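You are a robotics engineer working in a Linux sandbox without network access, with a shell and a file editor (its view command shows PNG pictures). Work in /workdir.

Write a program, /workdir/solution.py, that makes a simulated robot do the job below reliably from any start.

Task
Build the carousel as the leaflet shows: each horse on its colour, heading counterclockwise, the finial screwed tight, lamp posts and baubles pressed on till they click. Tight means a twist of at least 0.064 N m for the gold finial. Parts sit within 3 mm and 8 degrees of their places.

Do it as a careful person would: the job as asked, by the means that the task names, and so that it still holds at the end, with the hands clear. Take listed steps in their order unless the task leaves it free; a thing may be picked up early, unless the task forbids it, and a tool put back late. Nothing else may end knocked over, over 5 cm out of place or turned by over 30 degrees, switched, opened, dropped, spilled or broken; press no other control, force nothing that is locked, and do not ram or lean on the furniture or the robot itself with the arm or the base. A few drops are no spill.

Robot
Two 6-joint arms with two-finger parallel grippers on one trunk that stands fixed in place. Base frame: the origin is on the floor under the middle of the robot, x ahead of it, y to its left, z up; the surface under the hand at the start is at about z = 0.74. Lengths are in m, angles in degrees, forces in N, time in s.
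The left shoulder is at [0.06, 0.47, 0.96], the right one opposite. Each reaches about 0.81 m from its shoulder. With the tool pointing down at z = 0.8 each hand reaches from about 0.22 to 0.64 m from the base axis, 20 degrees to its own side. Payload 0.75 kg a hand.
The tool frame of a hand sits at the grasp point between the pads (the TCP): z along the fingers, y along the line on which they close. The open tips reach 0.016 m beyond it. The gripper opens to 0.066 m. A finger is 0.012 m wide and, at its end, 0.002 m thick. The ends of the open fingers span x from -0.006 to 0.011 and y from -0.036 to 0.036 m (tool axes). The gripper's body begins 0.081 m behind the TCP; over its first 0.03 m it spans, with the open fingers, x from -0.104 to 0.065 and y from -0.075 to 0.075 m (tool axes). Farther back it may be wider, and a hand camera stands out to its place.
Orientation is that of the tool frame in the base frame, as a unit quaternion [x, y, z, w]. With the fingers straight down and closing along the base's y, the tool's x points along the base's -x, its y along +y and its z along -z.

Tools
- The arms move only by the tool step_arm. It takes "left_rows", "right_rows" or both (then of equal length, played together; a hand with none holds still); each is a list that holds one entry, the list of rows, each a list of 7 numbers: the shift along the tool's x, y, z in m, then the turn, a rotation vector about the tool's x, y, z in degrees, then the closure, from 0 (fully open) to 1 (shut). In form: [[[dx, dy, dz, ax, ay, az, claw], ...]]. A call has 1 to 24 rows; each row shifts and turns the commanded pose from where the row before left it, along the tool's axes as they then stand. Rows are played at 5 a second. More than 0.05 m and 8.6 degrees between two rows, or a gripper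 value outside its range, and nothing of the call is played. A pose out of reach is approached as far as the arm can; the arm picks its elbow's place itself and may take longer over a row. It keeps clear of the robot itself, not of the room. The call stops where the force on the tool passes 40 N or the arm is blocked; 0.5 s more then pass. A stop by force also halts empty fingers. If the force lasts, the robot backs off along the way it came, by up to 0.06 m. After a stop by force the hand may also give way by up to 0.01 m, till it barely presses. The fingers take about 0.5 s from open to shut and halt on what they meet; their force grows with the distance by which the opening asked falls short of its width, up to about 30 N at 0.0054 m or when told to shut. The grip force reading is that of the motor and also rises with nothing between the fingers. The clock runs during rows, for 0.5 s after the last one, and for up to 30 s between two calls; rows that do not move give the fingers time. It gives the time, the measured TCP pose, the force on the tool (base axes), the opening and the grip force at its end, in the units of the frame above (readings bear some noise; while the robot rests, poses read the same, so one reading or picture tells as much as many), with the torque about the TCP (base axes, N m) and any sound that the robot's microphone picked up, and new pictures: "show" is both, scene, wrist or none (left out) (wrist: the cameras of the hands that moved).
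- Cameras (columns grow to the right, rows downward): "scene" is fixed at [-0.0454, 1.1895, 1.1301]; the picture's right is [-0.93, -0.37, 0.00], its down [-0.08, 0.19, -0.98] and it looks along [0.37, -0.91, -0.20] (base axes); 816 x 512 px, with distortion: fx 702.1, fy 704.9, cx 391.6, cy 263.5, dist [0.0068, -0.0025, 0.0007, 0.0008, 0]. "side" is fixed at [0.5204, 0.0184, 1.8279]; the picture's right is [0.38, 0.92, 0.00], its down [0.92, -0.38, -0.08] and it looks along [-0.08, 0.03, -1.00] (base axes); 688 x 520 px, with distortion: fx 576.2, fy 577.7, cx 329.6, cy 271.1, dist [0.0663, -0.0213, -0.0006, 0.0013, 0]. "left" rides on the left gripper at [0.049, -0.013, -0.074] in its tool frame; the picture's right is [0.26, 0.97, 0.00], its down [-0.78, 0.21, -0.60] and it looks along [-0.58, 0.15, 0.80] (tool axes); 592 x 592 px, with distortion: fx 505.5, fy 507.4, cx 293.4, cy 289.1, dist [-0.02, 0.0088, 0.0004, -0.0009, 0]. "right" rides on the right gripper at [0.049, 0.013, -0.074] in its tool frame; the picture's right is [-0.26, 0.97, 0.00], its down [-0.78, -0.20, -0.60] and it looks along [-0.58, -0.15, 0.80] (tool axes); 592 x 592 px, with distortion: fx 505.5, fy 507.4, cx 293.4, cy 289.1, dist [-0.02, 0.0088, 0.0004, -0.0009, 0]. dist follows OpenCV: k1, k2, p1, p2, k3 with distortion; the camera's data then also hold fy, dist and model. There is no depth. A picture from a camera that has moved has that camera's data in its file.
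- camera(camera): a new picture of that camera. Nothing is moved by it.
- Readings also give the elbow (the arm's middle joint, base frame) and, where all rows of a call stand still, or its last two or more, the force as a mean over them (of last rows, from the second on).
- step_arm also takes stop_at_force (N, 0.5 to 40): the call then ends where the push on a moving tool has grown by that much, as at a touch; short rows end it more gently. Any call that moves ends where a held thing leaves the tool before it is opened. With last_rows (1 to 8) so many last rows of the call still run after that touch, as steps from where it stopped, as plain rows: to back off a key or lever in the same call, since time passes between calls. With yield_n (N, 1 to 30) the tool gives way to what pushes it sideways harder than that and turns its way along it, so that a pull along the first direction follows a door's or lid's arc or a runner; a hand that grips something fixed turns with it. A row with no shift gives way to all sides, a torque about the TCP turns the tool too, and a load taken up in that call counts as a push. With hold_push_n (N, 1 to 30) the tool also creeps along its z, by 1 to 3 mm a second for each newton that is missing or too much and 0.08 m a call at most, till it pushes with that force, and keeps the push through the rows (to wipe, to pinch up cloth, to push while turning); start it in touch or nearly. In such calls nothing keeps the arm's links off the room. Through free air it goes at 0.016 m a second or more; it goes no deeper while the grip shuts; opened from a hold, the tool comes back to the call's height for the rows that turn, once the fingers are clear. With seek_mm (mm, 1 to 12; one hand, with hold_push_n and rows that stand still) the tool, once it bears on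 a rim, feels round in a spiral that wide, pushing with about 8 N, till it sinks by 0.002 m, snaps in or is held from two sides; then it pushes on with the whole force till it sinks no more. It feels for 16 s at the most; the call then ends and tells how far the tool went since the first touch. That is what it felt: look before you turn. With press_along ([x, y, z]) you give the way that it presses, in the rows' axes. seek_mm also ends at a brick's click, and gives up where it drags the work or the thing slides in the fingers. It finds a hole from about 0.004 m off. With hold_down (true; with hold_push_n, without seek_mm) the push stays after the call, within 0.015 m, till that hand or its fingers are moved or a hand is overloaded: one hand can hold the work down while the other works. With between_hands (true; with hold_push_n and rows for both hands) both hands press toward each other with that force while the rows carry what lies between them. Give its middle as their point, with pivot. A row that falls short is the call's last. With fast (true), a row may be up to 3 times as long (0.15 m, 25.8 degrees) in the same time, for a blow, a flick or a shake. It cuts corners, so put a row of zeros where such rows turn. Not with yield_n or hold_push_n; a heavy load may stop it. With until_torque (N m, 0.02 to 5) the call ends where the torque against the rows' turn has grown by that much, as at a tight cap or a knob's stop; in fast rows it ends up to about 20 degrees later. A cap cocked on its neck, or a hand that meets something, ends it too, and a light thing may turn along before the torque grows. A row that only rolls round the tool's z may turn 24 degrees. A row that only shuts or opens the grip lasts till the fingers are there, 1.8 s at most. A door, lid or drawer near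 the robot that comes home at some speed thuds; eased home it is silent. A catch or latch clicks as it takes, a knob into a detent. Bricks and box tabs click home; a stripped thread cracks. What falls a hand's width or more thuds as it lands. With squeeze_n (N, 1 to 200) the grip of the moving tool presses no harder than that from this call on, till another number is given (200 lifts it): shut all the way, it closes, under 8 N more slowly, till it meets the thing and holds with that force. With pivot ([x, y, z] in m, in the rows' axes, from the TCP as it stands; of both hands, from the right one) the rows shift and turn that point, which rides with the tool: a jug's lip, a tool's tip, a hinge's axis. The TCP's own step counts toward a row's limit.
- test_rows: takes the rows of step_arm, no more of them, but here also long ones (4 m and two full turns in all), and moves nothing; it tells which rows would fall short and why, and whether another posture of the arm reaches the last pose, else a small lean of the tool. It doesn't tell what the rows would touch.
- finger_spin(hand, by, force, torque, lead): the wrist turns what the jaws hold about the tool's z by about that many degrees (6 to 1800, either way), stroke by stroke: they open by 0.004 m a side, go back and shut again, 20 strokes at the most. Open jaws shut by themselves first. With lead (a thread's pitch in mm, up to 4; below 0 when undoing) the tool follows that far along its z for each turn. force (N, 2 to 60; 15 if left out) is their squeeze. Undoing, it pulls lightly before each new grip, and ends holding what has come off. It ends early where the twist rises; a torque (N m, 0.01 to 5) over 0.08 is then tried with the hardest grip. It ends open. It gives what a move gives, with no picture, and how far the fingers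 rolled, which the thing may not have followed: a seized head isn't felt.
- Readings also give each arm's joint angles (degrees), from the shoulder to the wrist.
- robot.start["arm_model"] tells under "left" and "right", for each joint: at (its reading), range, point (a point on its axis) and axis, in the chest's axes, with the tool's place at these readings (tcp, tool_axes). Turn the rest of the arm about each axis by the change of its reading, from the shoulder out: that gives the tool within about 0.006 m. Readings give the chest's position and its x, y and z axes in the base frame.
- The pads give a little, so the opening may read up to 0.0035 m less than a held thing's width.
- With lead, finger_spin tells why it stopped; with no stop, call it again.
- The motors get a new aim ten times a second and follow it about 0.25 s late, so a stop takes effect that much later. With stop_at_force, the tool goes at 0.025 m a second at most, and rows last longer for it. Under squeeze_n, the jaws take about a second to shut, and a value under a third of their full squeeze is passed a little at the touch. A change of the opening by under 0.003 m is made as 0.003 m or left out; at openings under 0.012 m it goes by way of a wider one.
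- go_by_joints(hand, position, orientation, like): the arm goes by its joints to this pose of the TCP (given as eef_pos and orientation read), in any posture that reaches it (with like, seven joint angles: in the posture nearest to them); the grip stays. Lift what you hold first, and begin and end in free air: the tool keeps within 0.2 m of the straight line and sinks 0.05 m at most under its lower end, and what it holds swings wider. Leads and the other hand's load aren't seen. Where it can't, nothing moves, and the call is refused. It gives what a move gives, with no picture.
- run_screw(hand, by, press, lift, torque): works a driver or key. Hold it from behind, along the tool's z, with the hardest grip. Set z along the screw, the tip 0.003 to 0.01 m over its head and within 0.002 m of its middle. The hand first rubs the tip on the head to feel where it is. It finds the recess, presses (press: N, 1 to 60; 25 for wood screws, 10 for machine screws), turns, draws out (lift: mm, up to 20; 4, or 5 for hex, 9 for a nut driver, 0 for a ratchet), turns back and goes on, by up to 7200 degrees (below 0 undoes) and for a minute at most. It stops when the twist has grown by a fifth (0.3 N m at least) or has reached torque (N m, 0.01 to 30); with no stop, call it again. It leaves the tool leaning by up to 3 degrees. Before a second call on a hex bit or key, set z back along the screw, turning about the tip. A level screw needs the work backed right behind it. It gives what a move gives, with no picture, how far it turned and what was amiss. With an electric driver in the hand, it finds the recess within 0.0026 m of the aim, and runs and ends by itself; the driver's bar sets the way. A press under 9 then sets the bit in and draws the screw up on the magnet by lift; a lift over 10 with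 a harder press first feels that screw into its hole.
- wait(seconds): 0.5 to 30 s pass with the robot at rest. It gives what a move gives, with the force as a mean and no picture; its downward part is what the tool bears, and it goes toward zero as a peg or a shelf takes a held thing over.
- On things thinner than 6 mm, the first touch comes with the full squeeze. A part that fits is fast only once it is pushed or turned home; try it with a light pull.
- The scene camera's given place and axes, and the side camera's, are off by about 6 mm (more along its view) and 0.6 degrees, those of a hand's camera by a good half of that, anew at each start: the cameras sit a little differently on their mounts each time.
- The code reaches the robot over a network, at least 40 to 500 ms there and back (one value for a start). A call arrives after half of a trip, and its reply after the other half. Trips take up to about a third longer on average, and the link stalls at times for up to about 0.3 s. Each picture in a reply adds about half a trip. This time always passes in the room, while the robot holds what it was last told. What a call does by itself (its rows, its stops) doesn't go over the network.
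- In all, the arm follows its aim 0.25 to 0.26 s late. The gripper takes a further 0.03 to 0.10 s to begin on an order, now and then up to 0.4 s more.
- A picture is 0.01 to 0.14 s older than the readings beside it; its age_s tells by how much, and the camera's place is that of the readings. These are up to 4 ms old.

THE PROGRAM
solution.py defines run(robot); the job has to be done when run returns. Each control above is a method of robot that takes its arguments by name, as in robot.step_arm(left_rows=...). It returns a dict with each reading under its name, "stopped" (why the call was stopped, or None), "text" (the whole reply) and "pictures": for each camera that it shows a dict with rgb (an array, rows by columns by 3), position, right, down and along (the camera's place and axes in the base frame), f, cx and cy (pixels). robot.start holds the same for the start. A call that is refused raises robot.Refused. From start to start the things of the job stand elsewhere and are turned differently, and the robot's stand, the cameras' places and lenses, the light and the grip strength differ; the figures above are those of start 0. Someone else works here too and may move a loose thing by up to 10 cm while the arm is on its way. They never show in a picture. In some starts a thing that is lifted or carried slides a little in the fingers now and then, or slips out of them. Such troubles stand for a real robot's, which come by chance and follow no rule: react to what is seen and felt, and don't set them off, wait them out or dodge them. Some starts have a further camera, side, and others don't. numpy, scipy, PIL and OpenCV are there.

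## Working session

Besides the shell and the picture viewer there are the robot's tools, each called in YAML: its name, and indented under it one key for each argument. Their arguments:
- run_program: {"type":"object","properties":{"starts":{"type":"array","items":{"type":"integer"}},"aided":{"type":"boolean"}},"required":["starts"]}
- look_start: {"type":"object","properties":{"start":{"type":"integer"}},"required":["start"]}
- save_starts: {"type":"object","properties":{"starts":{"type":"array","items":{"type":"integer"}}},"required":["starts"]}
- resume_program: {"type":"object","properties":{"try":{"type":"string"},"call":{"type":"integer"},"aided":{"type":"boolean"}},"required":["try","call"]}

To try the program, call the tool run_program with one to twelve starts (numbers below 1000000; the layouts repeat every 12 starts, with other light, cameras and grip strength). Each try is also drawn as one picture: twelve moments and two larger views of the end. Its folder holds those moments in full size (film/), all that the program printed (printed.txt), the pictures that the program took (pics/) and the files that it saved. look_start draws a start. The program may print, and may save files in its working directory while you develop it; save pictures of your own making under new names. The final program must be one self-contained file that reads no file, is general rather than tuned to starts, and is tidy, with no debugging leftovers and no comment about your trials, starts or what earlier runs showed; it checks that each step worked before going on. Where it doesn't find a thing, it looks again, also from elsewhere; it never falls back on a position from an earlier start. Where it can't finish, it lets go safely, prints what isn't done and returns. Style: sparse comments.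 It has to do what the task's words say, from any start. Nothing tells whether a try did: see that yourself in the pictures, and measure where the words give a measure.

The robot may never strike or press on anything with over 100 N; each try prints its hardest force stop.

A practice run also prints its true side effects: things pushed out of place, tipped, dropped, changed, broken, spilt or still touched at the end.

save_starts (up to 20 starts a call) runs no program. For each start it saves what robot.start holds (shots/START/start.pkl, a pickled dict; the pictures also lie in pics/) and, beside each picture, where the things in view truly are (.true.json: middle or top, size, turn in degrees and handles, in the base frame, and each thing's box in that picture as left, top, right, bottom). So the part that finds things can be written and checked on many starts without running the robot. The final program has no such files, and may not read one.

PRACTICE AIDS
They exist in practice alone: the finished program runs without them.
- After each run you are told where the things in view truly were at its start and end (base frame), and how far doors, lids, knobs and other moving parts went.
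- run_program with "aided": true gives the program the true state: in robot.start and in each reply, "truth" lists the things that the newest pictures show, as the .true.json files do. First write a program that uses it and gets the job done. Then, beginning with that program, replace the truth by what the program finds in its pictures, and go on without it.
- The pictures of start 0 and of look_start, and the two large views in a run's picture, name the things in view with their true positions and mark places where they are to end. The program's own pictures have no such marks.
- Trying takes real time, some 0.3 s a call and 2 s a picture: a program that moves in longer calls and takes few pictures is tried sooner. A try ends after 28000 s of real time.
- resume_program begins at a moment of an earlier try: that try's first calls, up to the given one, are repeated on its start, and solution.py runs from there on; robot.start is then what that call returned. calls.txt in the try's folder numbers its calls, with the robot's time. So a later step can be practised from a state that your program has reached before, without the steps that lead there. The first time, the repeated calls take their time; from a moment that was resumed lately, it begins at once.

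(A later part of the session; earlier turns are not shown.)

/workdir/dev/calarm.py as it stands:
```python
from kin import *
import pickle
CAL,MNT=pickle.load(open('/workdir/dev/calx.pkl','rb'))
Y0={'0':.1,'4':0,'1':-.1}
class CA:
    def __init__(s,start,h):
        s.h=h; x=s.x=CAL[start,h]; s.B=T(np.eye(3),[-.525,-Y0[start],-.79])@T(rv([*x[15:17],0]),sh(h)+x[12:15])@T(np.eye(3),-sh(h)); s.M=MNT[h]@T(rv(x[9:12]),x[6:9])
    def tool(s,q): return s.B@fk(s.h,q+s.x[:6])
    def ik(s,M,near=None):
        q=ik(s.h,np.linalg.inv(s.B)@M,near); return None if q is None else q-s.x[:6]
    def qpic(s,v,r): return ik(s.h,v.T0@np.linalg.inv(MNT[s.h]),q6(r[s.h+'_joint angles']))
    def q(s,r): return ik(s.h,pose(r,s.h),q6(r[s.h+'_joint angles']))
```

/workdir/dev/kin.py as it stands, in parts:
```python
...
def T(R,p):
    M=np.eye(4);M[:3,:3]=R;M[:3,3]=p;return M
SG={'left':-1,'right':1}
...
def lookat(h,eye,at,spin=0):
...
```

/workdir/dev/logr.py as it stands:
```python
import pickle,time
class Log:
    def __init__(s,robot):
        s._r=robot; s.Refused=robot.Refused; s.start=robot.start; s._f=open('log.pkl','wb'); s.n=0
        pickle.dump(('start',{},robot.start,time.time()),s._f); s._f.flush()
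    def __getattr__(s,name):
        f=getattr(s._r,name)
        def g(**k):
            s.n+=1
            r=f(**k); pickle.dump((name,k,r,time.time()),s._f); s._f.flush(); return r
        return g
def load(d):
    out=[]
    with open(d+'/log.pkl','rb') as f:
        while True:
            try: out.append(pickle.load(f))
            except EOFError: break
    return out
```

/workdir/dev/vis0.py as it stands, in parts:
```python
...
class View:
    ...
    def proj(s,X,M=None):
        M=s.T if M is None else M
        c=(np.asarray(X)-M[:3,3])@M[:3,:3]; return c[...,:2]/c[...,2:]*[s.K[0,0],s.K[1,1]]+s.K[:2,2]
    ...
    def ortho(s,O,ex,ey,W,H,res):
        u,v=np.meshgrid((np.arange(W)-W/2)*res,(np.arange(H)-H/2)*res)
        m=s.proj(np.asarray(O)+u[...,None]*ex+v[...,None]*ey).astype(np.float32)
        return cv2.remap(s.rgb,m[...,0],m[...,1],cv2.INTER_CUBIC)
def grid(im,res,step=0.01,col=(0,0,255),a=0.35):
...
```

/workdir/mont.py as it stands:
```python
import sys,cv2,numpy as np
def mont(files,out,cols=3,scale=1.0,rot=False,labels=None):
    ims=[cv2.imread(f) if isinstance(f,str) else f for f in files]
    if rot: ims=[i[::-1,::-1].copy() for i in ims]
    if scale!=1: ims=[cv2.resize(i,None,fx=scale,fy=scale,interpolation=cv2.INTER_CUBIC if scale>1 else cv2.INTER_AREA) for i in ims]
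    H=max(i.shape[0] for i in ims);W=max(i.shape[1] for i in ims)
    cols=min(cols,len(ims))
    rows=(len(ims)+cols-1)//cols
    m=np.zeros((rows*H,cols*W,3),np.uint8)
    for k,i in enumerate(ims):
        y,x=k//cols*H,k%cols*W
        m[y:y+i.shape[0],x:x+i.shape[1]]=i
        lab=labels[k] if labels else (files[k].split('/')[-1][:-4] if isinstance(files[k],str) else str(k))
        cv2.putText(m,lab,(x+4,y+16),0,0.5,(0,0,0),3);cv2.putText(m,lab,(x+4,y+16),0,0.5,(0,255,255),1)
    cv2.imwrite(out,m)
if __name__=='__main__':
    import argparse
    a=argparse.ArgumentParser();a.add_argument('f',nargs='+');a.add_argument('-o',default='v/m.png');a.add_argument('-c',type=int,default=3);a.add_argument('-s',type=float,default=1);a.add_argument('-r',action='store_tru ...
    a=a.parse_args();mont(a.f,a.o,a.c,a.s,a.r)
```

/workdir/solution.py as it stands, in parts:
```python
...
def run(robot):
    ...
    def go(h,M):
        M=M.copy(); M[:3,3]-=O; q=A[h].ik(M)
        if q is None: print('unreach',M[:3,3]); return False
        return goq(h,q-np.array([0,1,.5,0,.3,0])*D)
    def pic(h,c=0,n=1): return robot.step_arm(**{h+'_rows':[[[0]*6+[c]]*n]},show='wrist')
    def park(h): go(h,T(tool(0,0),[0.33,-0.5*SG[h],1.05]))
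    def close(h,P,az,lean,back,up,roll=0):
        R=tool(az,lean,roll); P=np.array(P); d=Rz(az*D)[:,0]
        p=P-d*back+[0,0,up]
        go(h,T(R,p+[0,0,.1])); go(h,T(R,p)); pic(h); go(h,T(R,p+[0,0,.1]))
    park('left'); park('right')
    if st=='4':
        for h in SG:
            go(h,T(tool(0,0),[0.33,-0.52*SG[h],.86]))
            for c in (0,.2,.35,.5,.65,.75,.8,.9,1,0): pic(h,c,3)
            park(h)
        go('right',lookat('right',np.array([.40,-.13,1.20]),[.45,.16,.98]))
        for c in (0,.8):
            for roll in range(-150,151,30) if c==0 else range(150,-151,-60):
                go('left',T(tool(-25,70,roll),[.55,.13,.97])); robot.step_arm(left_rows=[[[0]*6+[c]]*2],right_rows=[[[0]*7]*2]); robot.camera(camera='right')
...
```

View /workdir/v/m.png

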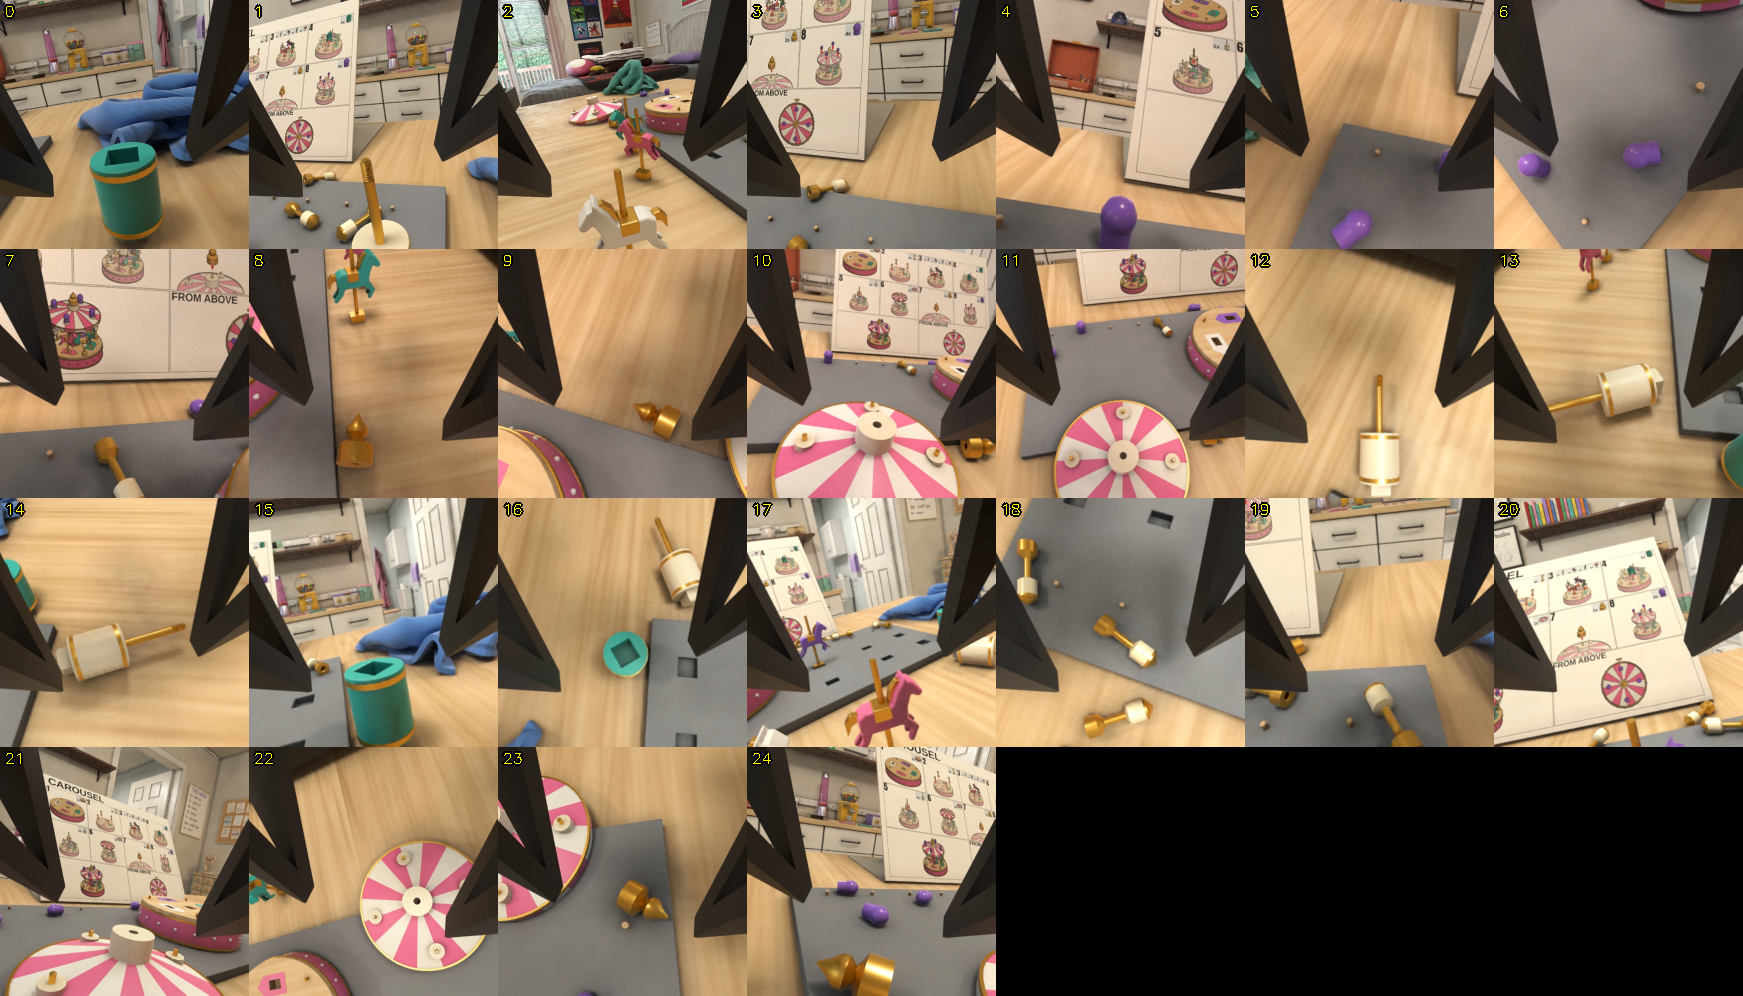

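View /workdir/v/m2.png

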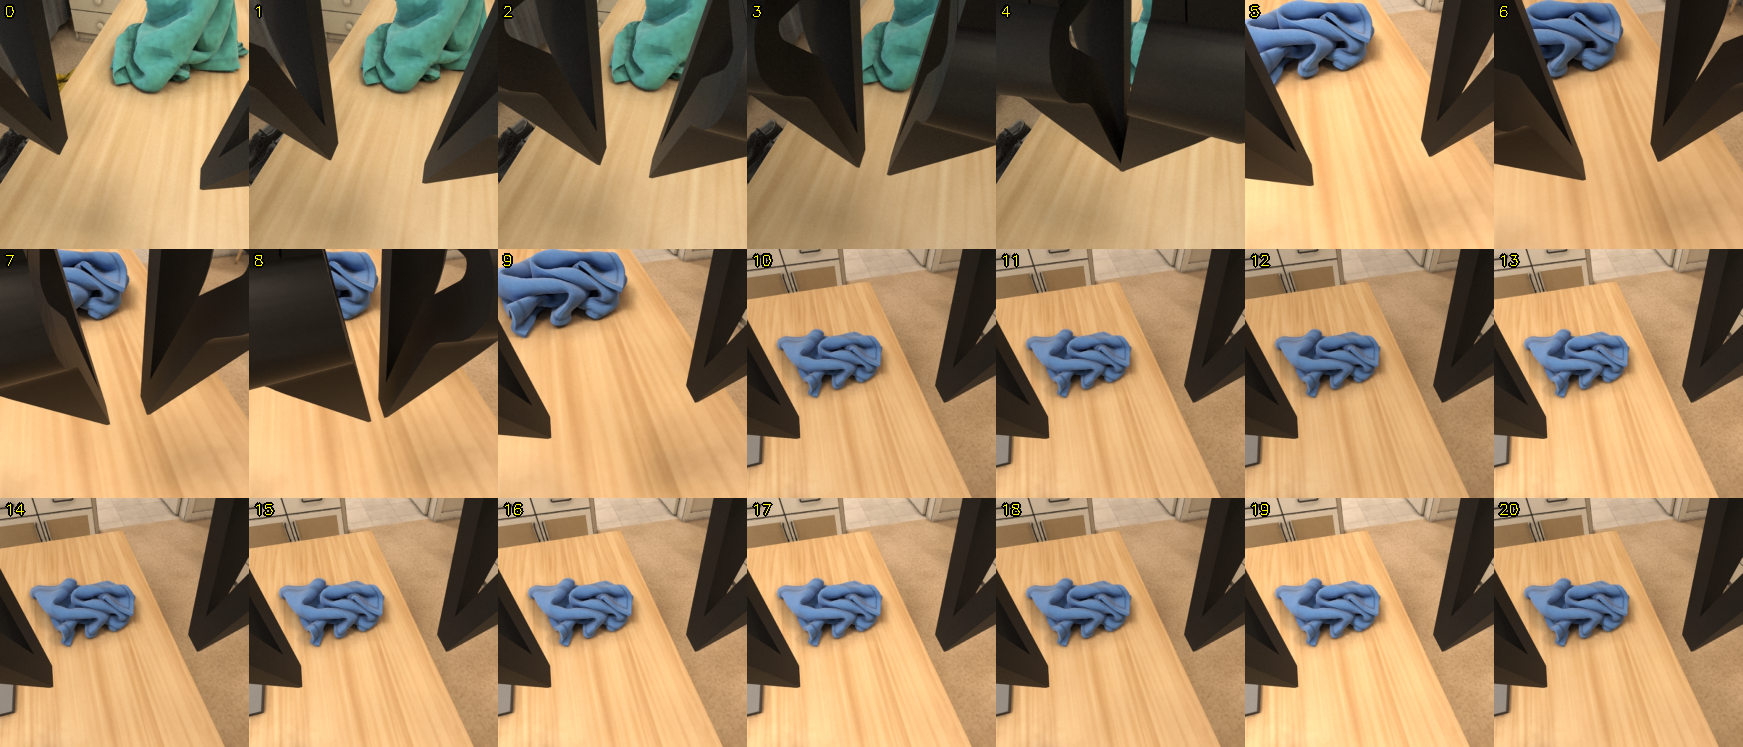

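```bash
cd /workdir; python3 - <<'EOF'
s=open('solution.py').read()
a=s.index("    if st=='4':"); 
s=s[:a]+'''    for eye,rolls in (([.36,-.17,1.10],(0,.8)),([.46,-.20,1.08],(0,))):
        go('right',lookat('right',np.array(eye),[.455,.045,.93]))
        for c in rolls:
            for roll in range(-165,166,30) if c==0 else range(150,-151,-60):
                go('left',T(tool(-25,60,roll),[.55,.0,.90])); robot.step_arm(left_rows=[[[0]*6+[c]]*2],right_rows=[[[0]*7]*2],show='wrist')
'''
open('solution.py','w').write(s)
import sys; sys.path.insert(0,'dev')
from calarm import *
for eye in ([.36,-.17,1.10],[.46,-.20,1.08]):
    M=lookat('right',np.array(eye),[.455,.045,.93]); print(M[:3,3],ik('right',M)/D)
for r in (-165,0,165): print(ik('left',T(tool(-25,60,r),[.55,.0,.90]))/D)
EOF
```

```text
[ 0.38735003 -0.10498609  1.04458188] [ 39.52300554  17.66738957  72.50659044  21.91646926  79.28319284
 -25.96313242]
[ 0.45599982 -0.1251312   1.03075915] [ 27.73952078  43.51623793  36.97451158  39.41243174 107.5092415
 -36.28215884]
[  49.98211585   43.70200357   73.16545364  -75.98949771   22.14596287
 -106.96342779]
[ 49.98211585  43.70200357  73.16545364 -75.98949771  22.14596287
  88.03657221]
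[ 49.98211585  43.70200357  73.16545364 -75.98949771  22.14596287
 -76.96342779]
```

run_program:
  starts: [4]
  aided: true

```text
start 4: the program ran to its end; ended at 94 s after 64 calls; force stops 0; side effects: none; picture: runs/006_start4/film.png
truly, at the start (base frame, m): pink horse middle [0.403, -0.268, 0.784], turned 68.0 degrees; teal horse middle [0.465, -0.145, 0.789], turned -90.0 degrees; purple horse middle [0.53, -0.145, 0.789], turned -90.0 degrees; white horse middle [0.53, -0.23, 0.789], turned -90.0 degrees; lower column middle [0.329, -0.373, 0.765], turned -146.0 degrees; upper column middle [0.341, -0.063, 0.792], turned 151.0 degrees; striped canopy middle [0.51, 0.18, 0.775], turned -90.0 degrees; lamp post middle [0.656, -0.185, 0.753], turned -60.0 degrees; lamp post middle [0.625, -0.068, 0.759], turned -22.0 degrees; lamp post middle [0.64, -0.222, 0.759], turned -74.0 degrees; lamp post middle [0.615, -0.302, 0.759], turned -3.0 degrees; gold finial middle [0.475, 0.308, 0.764], turned -32.0 degrees; purple bauble middle [0.611, 0.281, 0.76], turned 17.0 degrees; purple bauble middle [0.564, 0.297, 0.76], turned 66.0 degrees; purple bauble middle [0.682, 0.232, 0.748], turned 82.0 degrees; purple bauble middle [0.637, 0.094, 0.76], turned -37.0 degrees
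truly, at the end (base frame, m): pink horse middle [0.403, -0.268, 0.784], turned 68.0 degrees; teal horse middle [0.465, -0.145, 0.789], turned -90.0 degrees; purple horse middle [0.53, -0.145, 0.789], turned -90.0 degrees; white horse middle [0.53, -0.23, 0.789], turned -90.0 degrees; lower column middle [0.329, -0.373, 0.765], turned -146.0 degrees; upper column middle [0.341, -0.063, 0.792], turned 151.0 degrees; striped canopy middle [0.51, 0.18, 0.775], turned -90.0 degrees; lamp post middle [0.656, -0.185, 0.753], turned -60.0 degrees; lamp post middle [0.625, -0.068, 0.759], turned -22.0 degrees; lamp post middle [0.64, -0.222, 0.759], turned -74.0 degrees; lamp post middle [0.615, -0.302, 0.759], turned -3.0 degrees; gold finial middle [0.475, 0.308, 0.764], turned -32.0 degrees; purple bauble middle [0.611, 0.281, 0.76], turned 17.0 degrees; purple bauble middle [0.564, 0.297, 0.76], turned 66.0 degrees; purple bauble middle [0.682, 0.232, 0.748], turned 82.0 degrees; purple bauble middle [0.637, 0.094, 0.76], turned -37.0 degrees
```

```bash
cd /workdir/dev; python3 - <<'EOF'
from logr import load
import sys; sys.path.insert(0,'..')
from mont import mont
ims=[l[2]['pictures']['right']['rgb'][...,::-1] for l in load('../runs/006_start4')[1:] if 'right' in l[2].get('pictures',{})]
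print(len(ims))
import numpy as np
ims=[(255*(i/255.)**.7).astype(np.uint8) for i in ims]
mont(ims[:12]+ims[12:18:2]+ims[18::3][:3],'../v/m2.png',6,.5,True)
EOF
```

```text
30
```

View /workdir/v/m2.png

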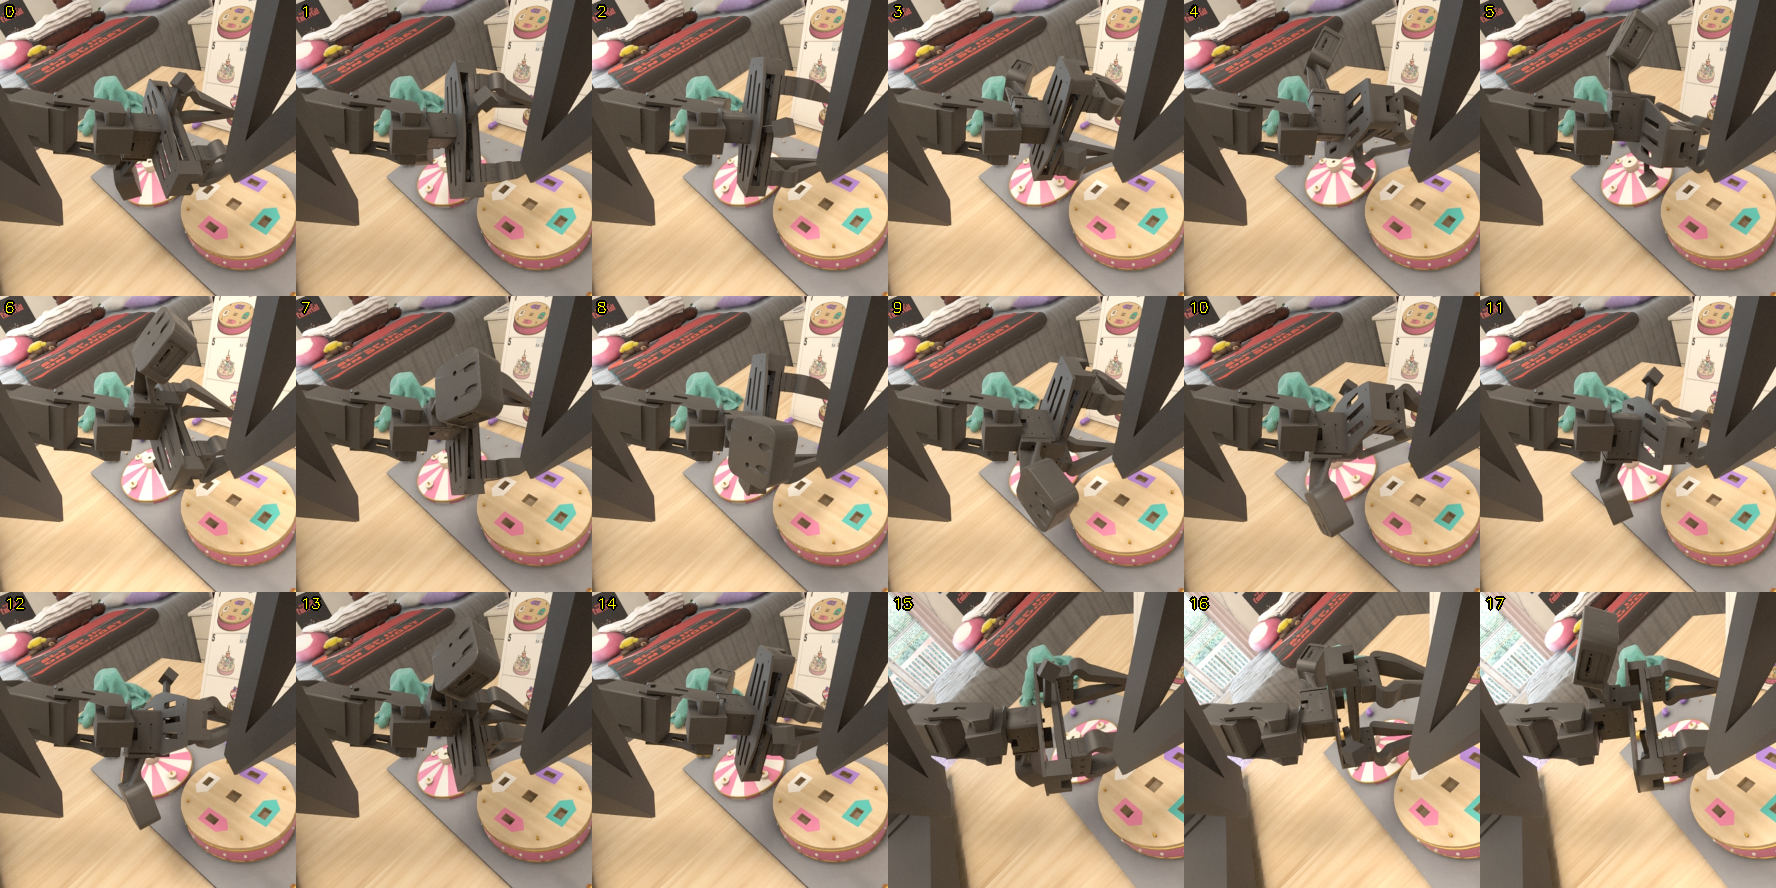

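```bash
cd /workdir/dev; cat > carve.py <<'EOF'
from calarm import *
from vis0 import *
from logr import load
import sys; sys.path.insert(0,'..')
from mont import mont
A={h:CA('4',h) for h in SG}
res=.00125
xs=np.arange(-.125,.125,res);ys=np.arange(-.09,.09,res);zs=np.arange(-.225,.025,res)
G=np.stack(np.meshgrid(xs,ys,zs,indexing='ij'),-1).reshape(-1,3).astype(np.float32)
cnt=np.zeros(len(G),np.uint8); idx=np.arange(len(G))
for name,k,r,_ in load('../runs/006_start4')[1:]:
    if 'right' not in r.get('pictures',{}) or r['left_opening']<.06: continue
    v=View(r['pictures']['right']); vl=View(r['pictures']['left'])
    Ml=A['left'].tool(A['left'].qpic(vl,r)); C=A['right'].tool(A['right'].qpic(v,r))@A['right'].M
    f=cv2.GaussianBlur(v.rgb,(0,0),.8).astype(int); bg=(f.max(2)>125)|((f.max(2)-f.min(2))>35)
    uv=np.round(v.proj(G[idx],np.linalg.inv(Ml)@C)).astype(int); ok=(uv>=0).all(1)&(uv<592).all(1)
    hit=np.zeros(len(idx),bool); hit[ok]=bg[uv[ok,1],uv[ok,0]]; cnt[idx[hit]]+=1; idx=idx[cnt[idx]<1]
vox=(cnt<1).reshape(len(xs),len(ys),len(zs)); np.save('vox.npy',vox)
def show(m,lab):
    im=(255-np.clip(np.where(m>0,60+m*3,0),0,230)).astype(np.uint8); im=cv2.resize(im,None,fx=4,fy=4,interpolation=cv2.INTER_NEAREST)
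    return grid(np.dstack([im]*3),res/4,a=.3)
mont([show(vox.sum(1).T[::-1],''),show(vox.sum(0).T[::-1],'')],'../v/m.png',2,labels=['x right, z+0.1 up','y right'])
EOF
python3 carve.py
```

```text
(no output)
```

View /workdir/v/m.png

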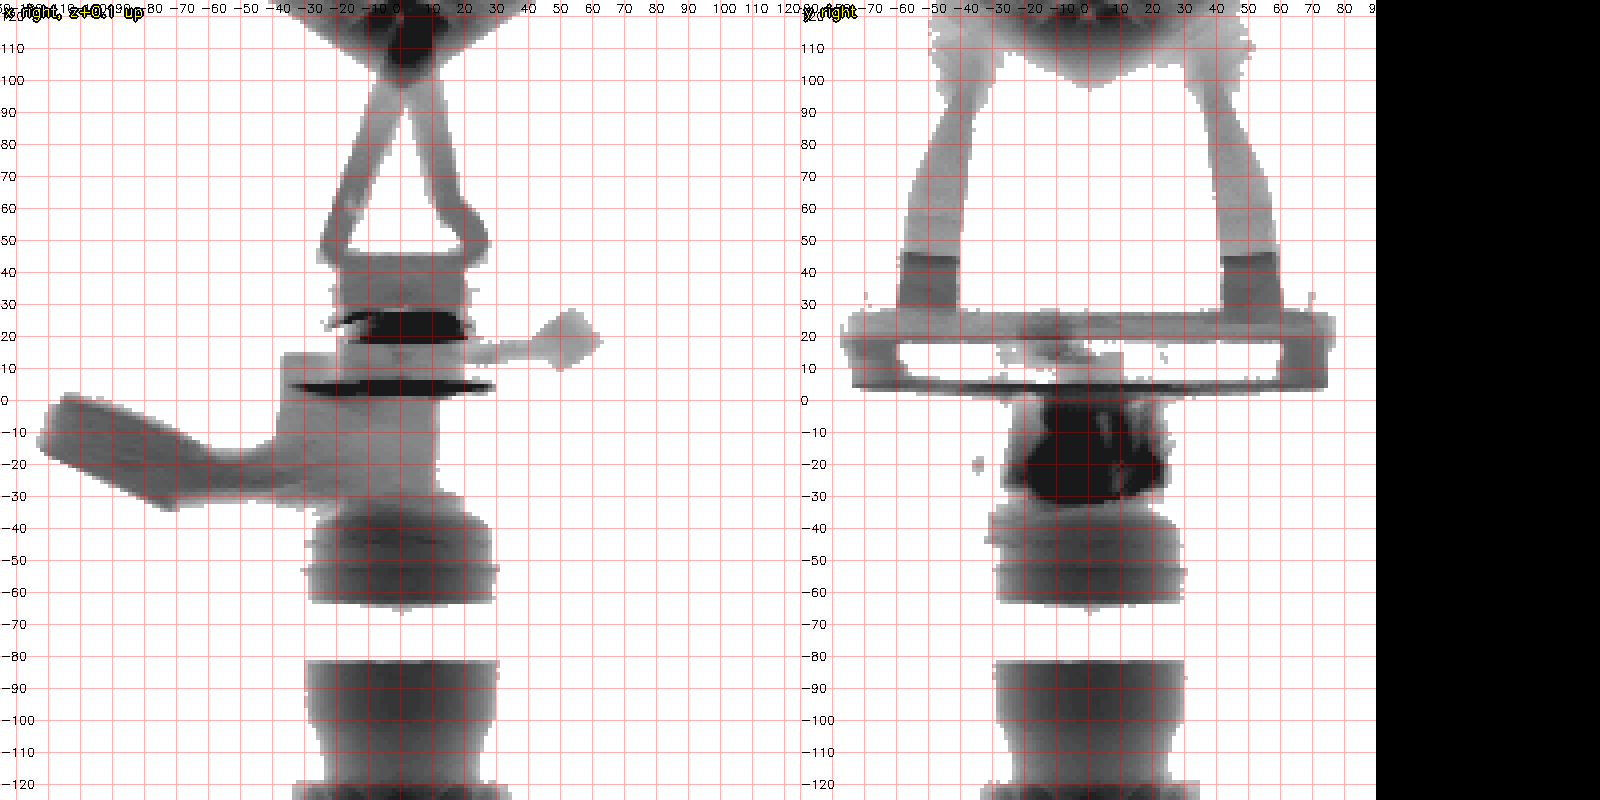

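```bash
cd /workdir/dev
cat > prof2.py <<'EOF'
from calarm import *
from vis0 import *
from logr import load
import sys; sys.path.insert(0,'..')
from mont import mont
VV=[]
for d in '01':
    A={h:CA(d,h) for h in SG}
    for l in load('../runs/005_start'+d)[1:]:
        for h,p in l[2].get('pictures',{}).items():
            v=View(p); v.T=A[h].tool(A[h].qpic(v,l[2]))@A[h].M; v.O=np.array([.525,Y0[d],.79]); VV.append(v)
def side(i,c,axis,W,H,res,step=.005):
    v=VV[i]; c=np.array(c)-v.O; a=np.array(axis,float); a/=np.linalg.norm(a); ex=np.cross(a,v.T[:3,3]-c); ex/=np.linalg.norm(ex)
    print(i,'elev',np.round(np.arcsin(a@(v.T[:3,3]-c)/np.linalg.norm(v.T[:3,3]-c))/D))
    return grid(v.ortho(c,ex,-a,W,H,res),res,step,a=.22)[...,::-1].copy()
def ax(i,uv0,uv1,z):
    v=VV[i]; a,b=v.hit(591-np.array([uv0,uv1])/.42,z-.79); return (a+b)/2+v.O,b-a
if __name__=='__main__':
    ims=[side(18,*ax(18,(32,45),(31,100),.759),440,640,.00008),
     side(6,*ax(6,(166,154),(130,156),.76),440,640,.00008),
     side(8,*ax(8,(106,215),(108,167),.752),440,640,.00008),
     side(4,[.627,.343,.763],[0,0,1],440,640,.00008),
     side(12,*ax(12,(134,245),(134,127),.757),440,640,.0002,.01),
     side(0,[.474,-.33,.765],[0,0,1],440,640,.000125),
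     side(1,[.53,-.195,.825],[0,0,1],440,640,.0001),
     side(23,*ax(23,(128,140),(172,170),.764),440,640,.00008)]
    mont(ims,'../v/m.png',4)
EOF
python3 prof2.py
```

```text
18 elev 25.0
6 elev -8.0
8 elev -21.0
4 elev 34.0
12 elev -1.0
0 elev 38.0
1 elev 37.0
23 elev 11.0
```

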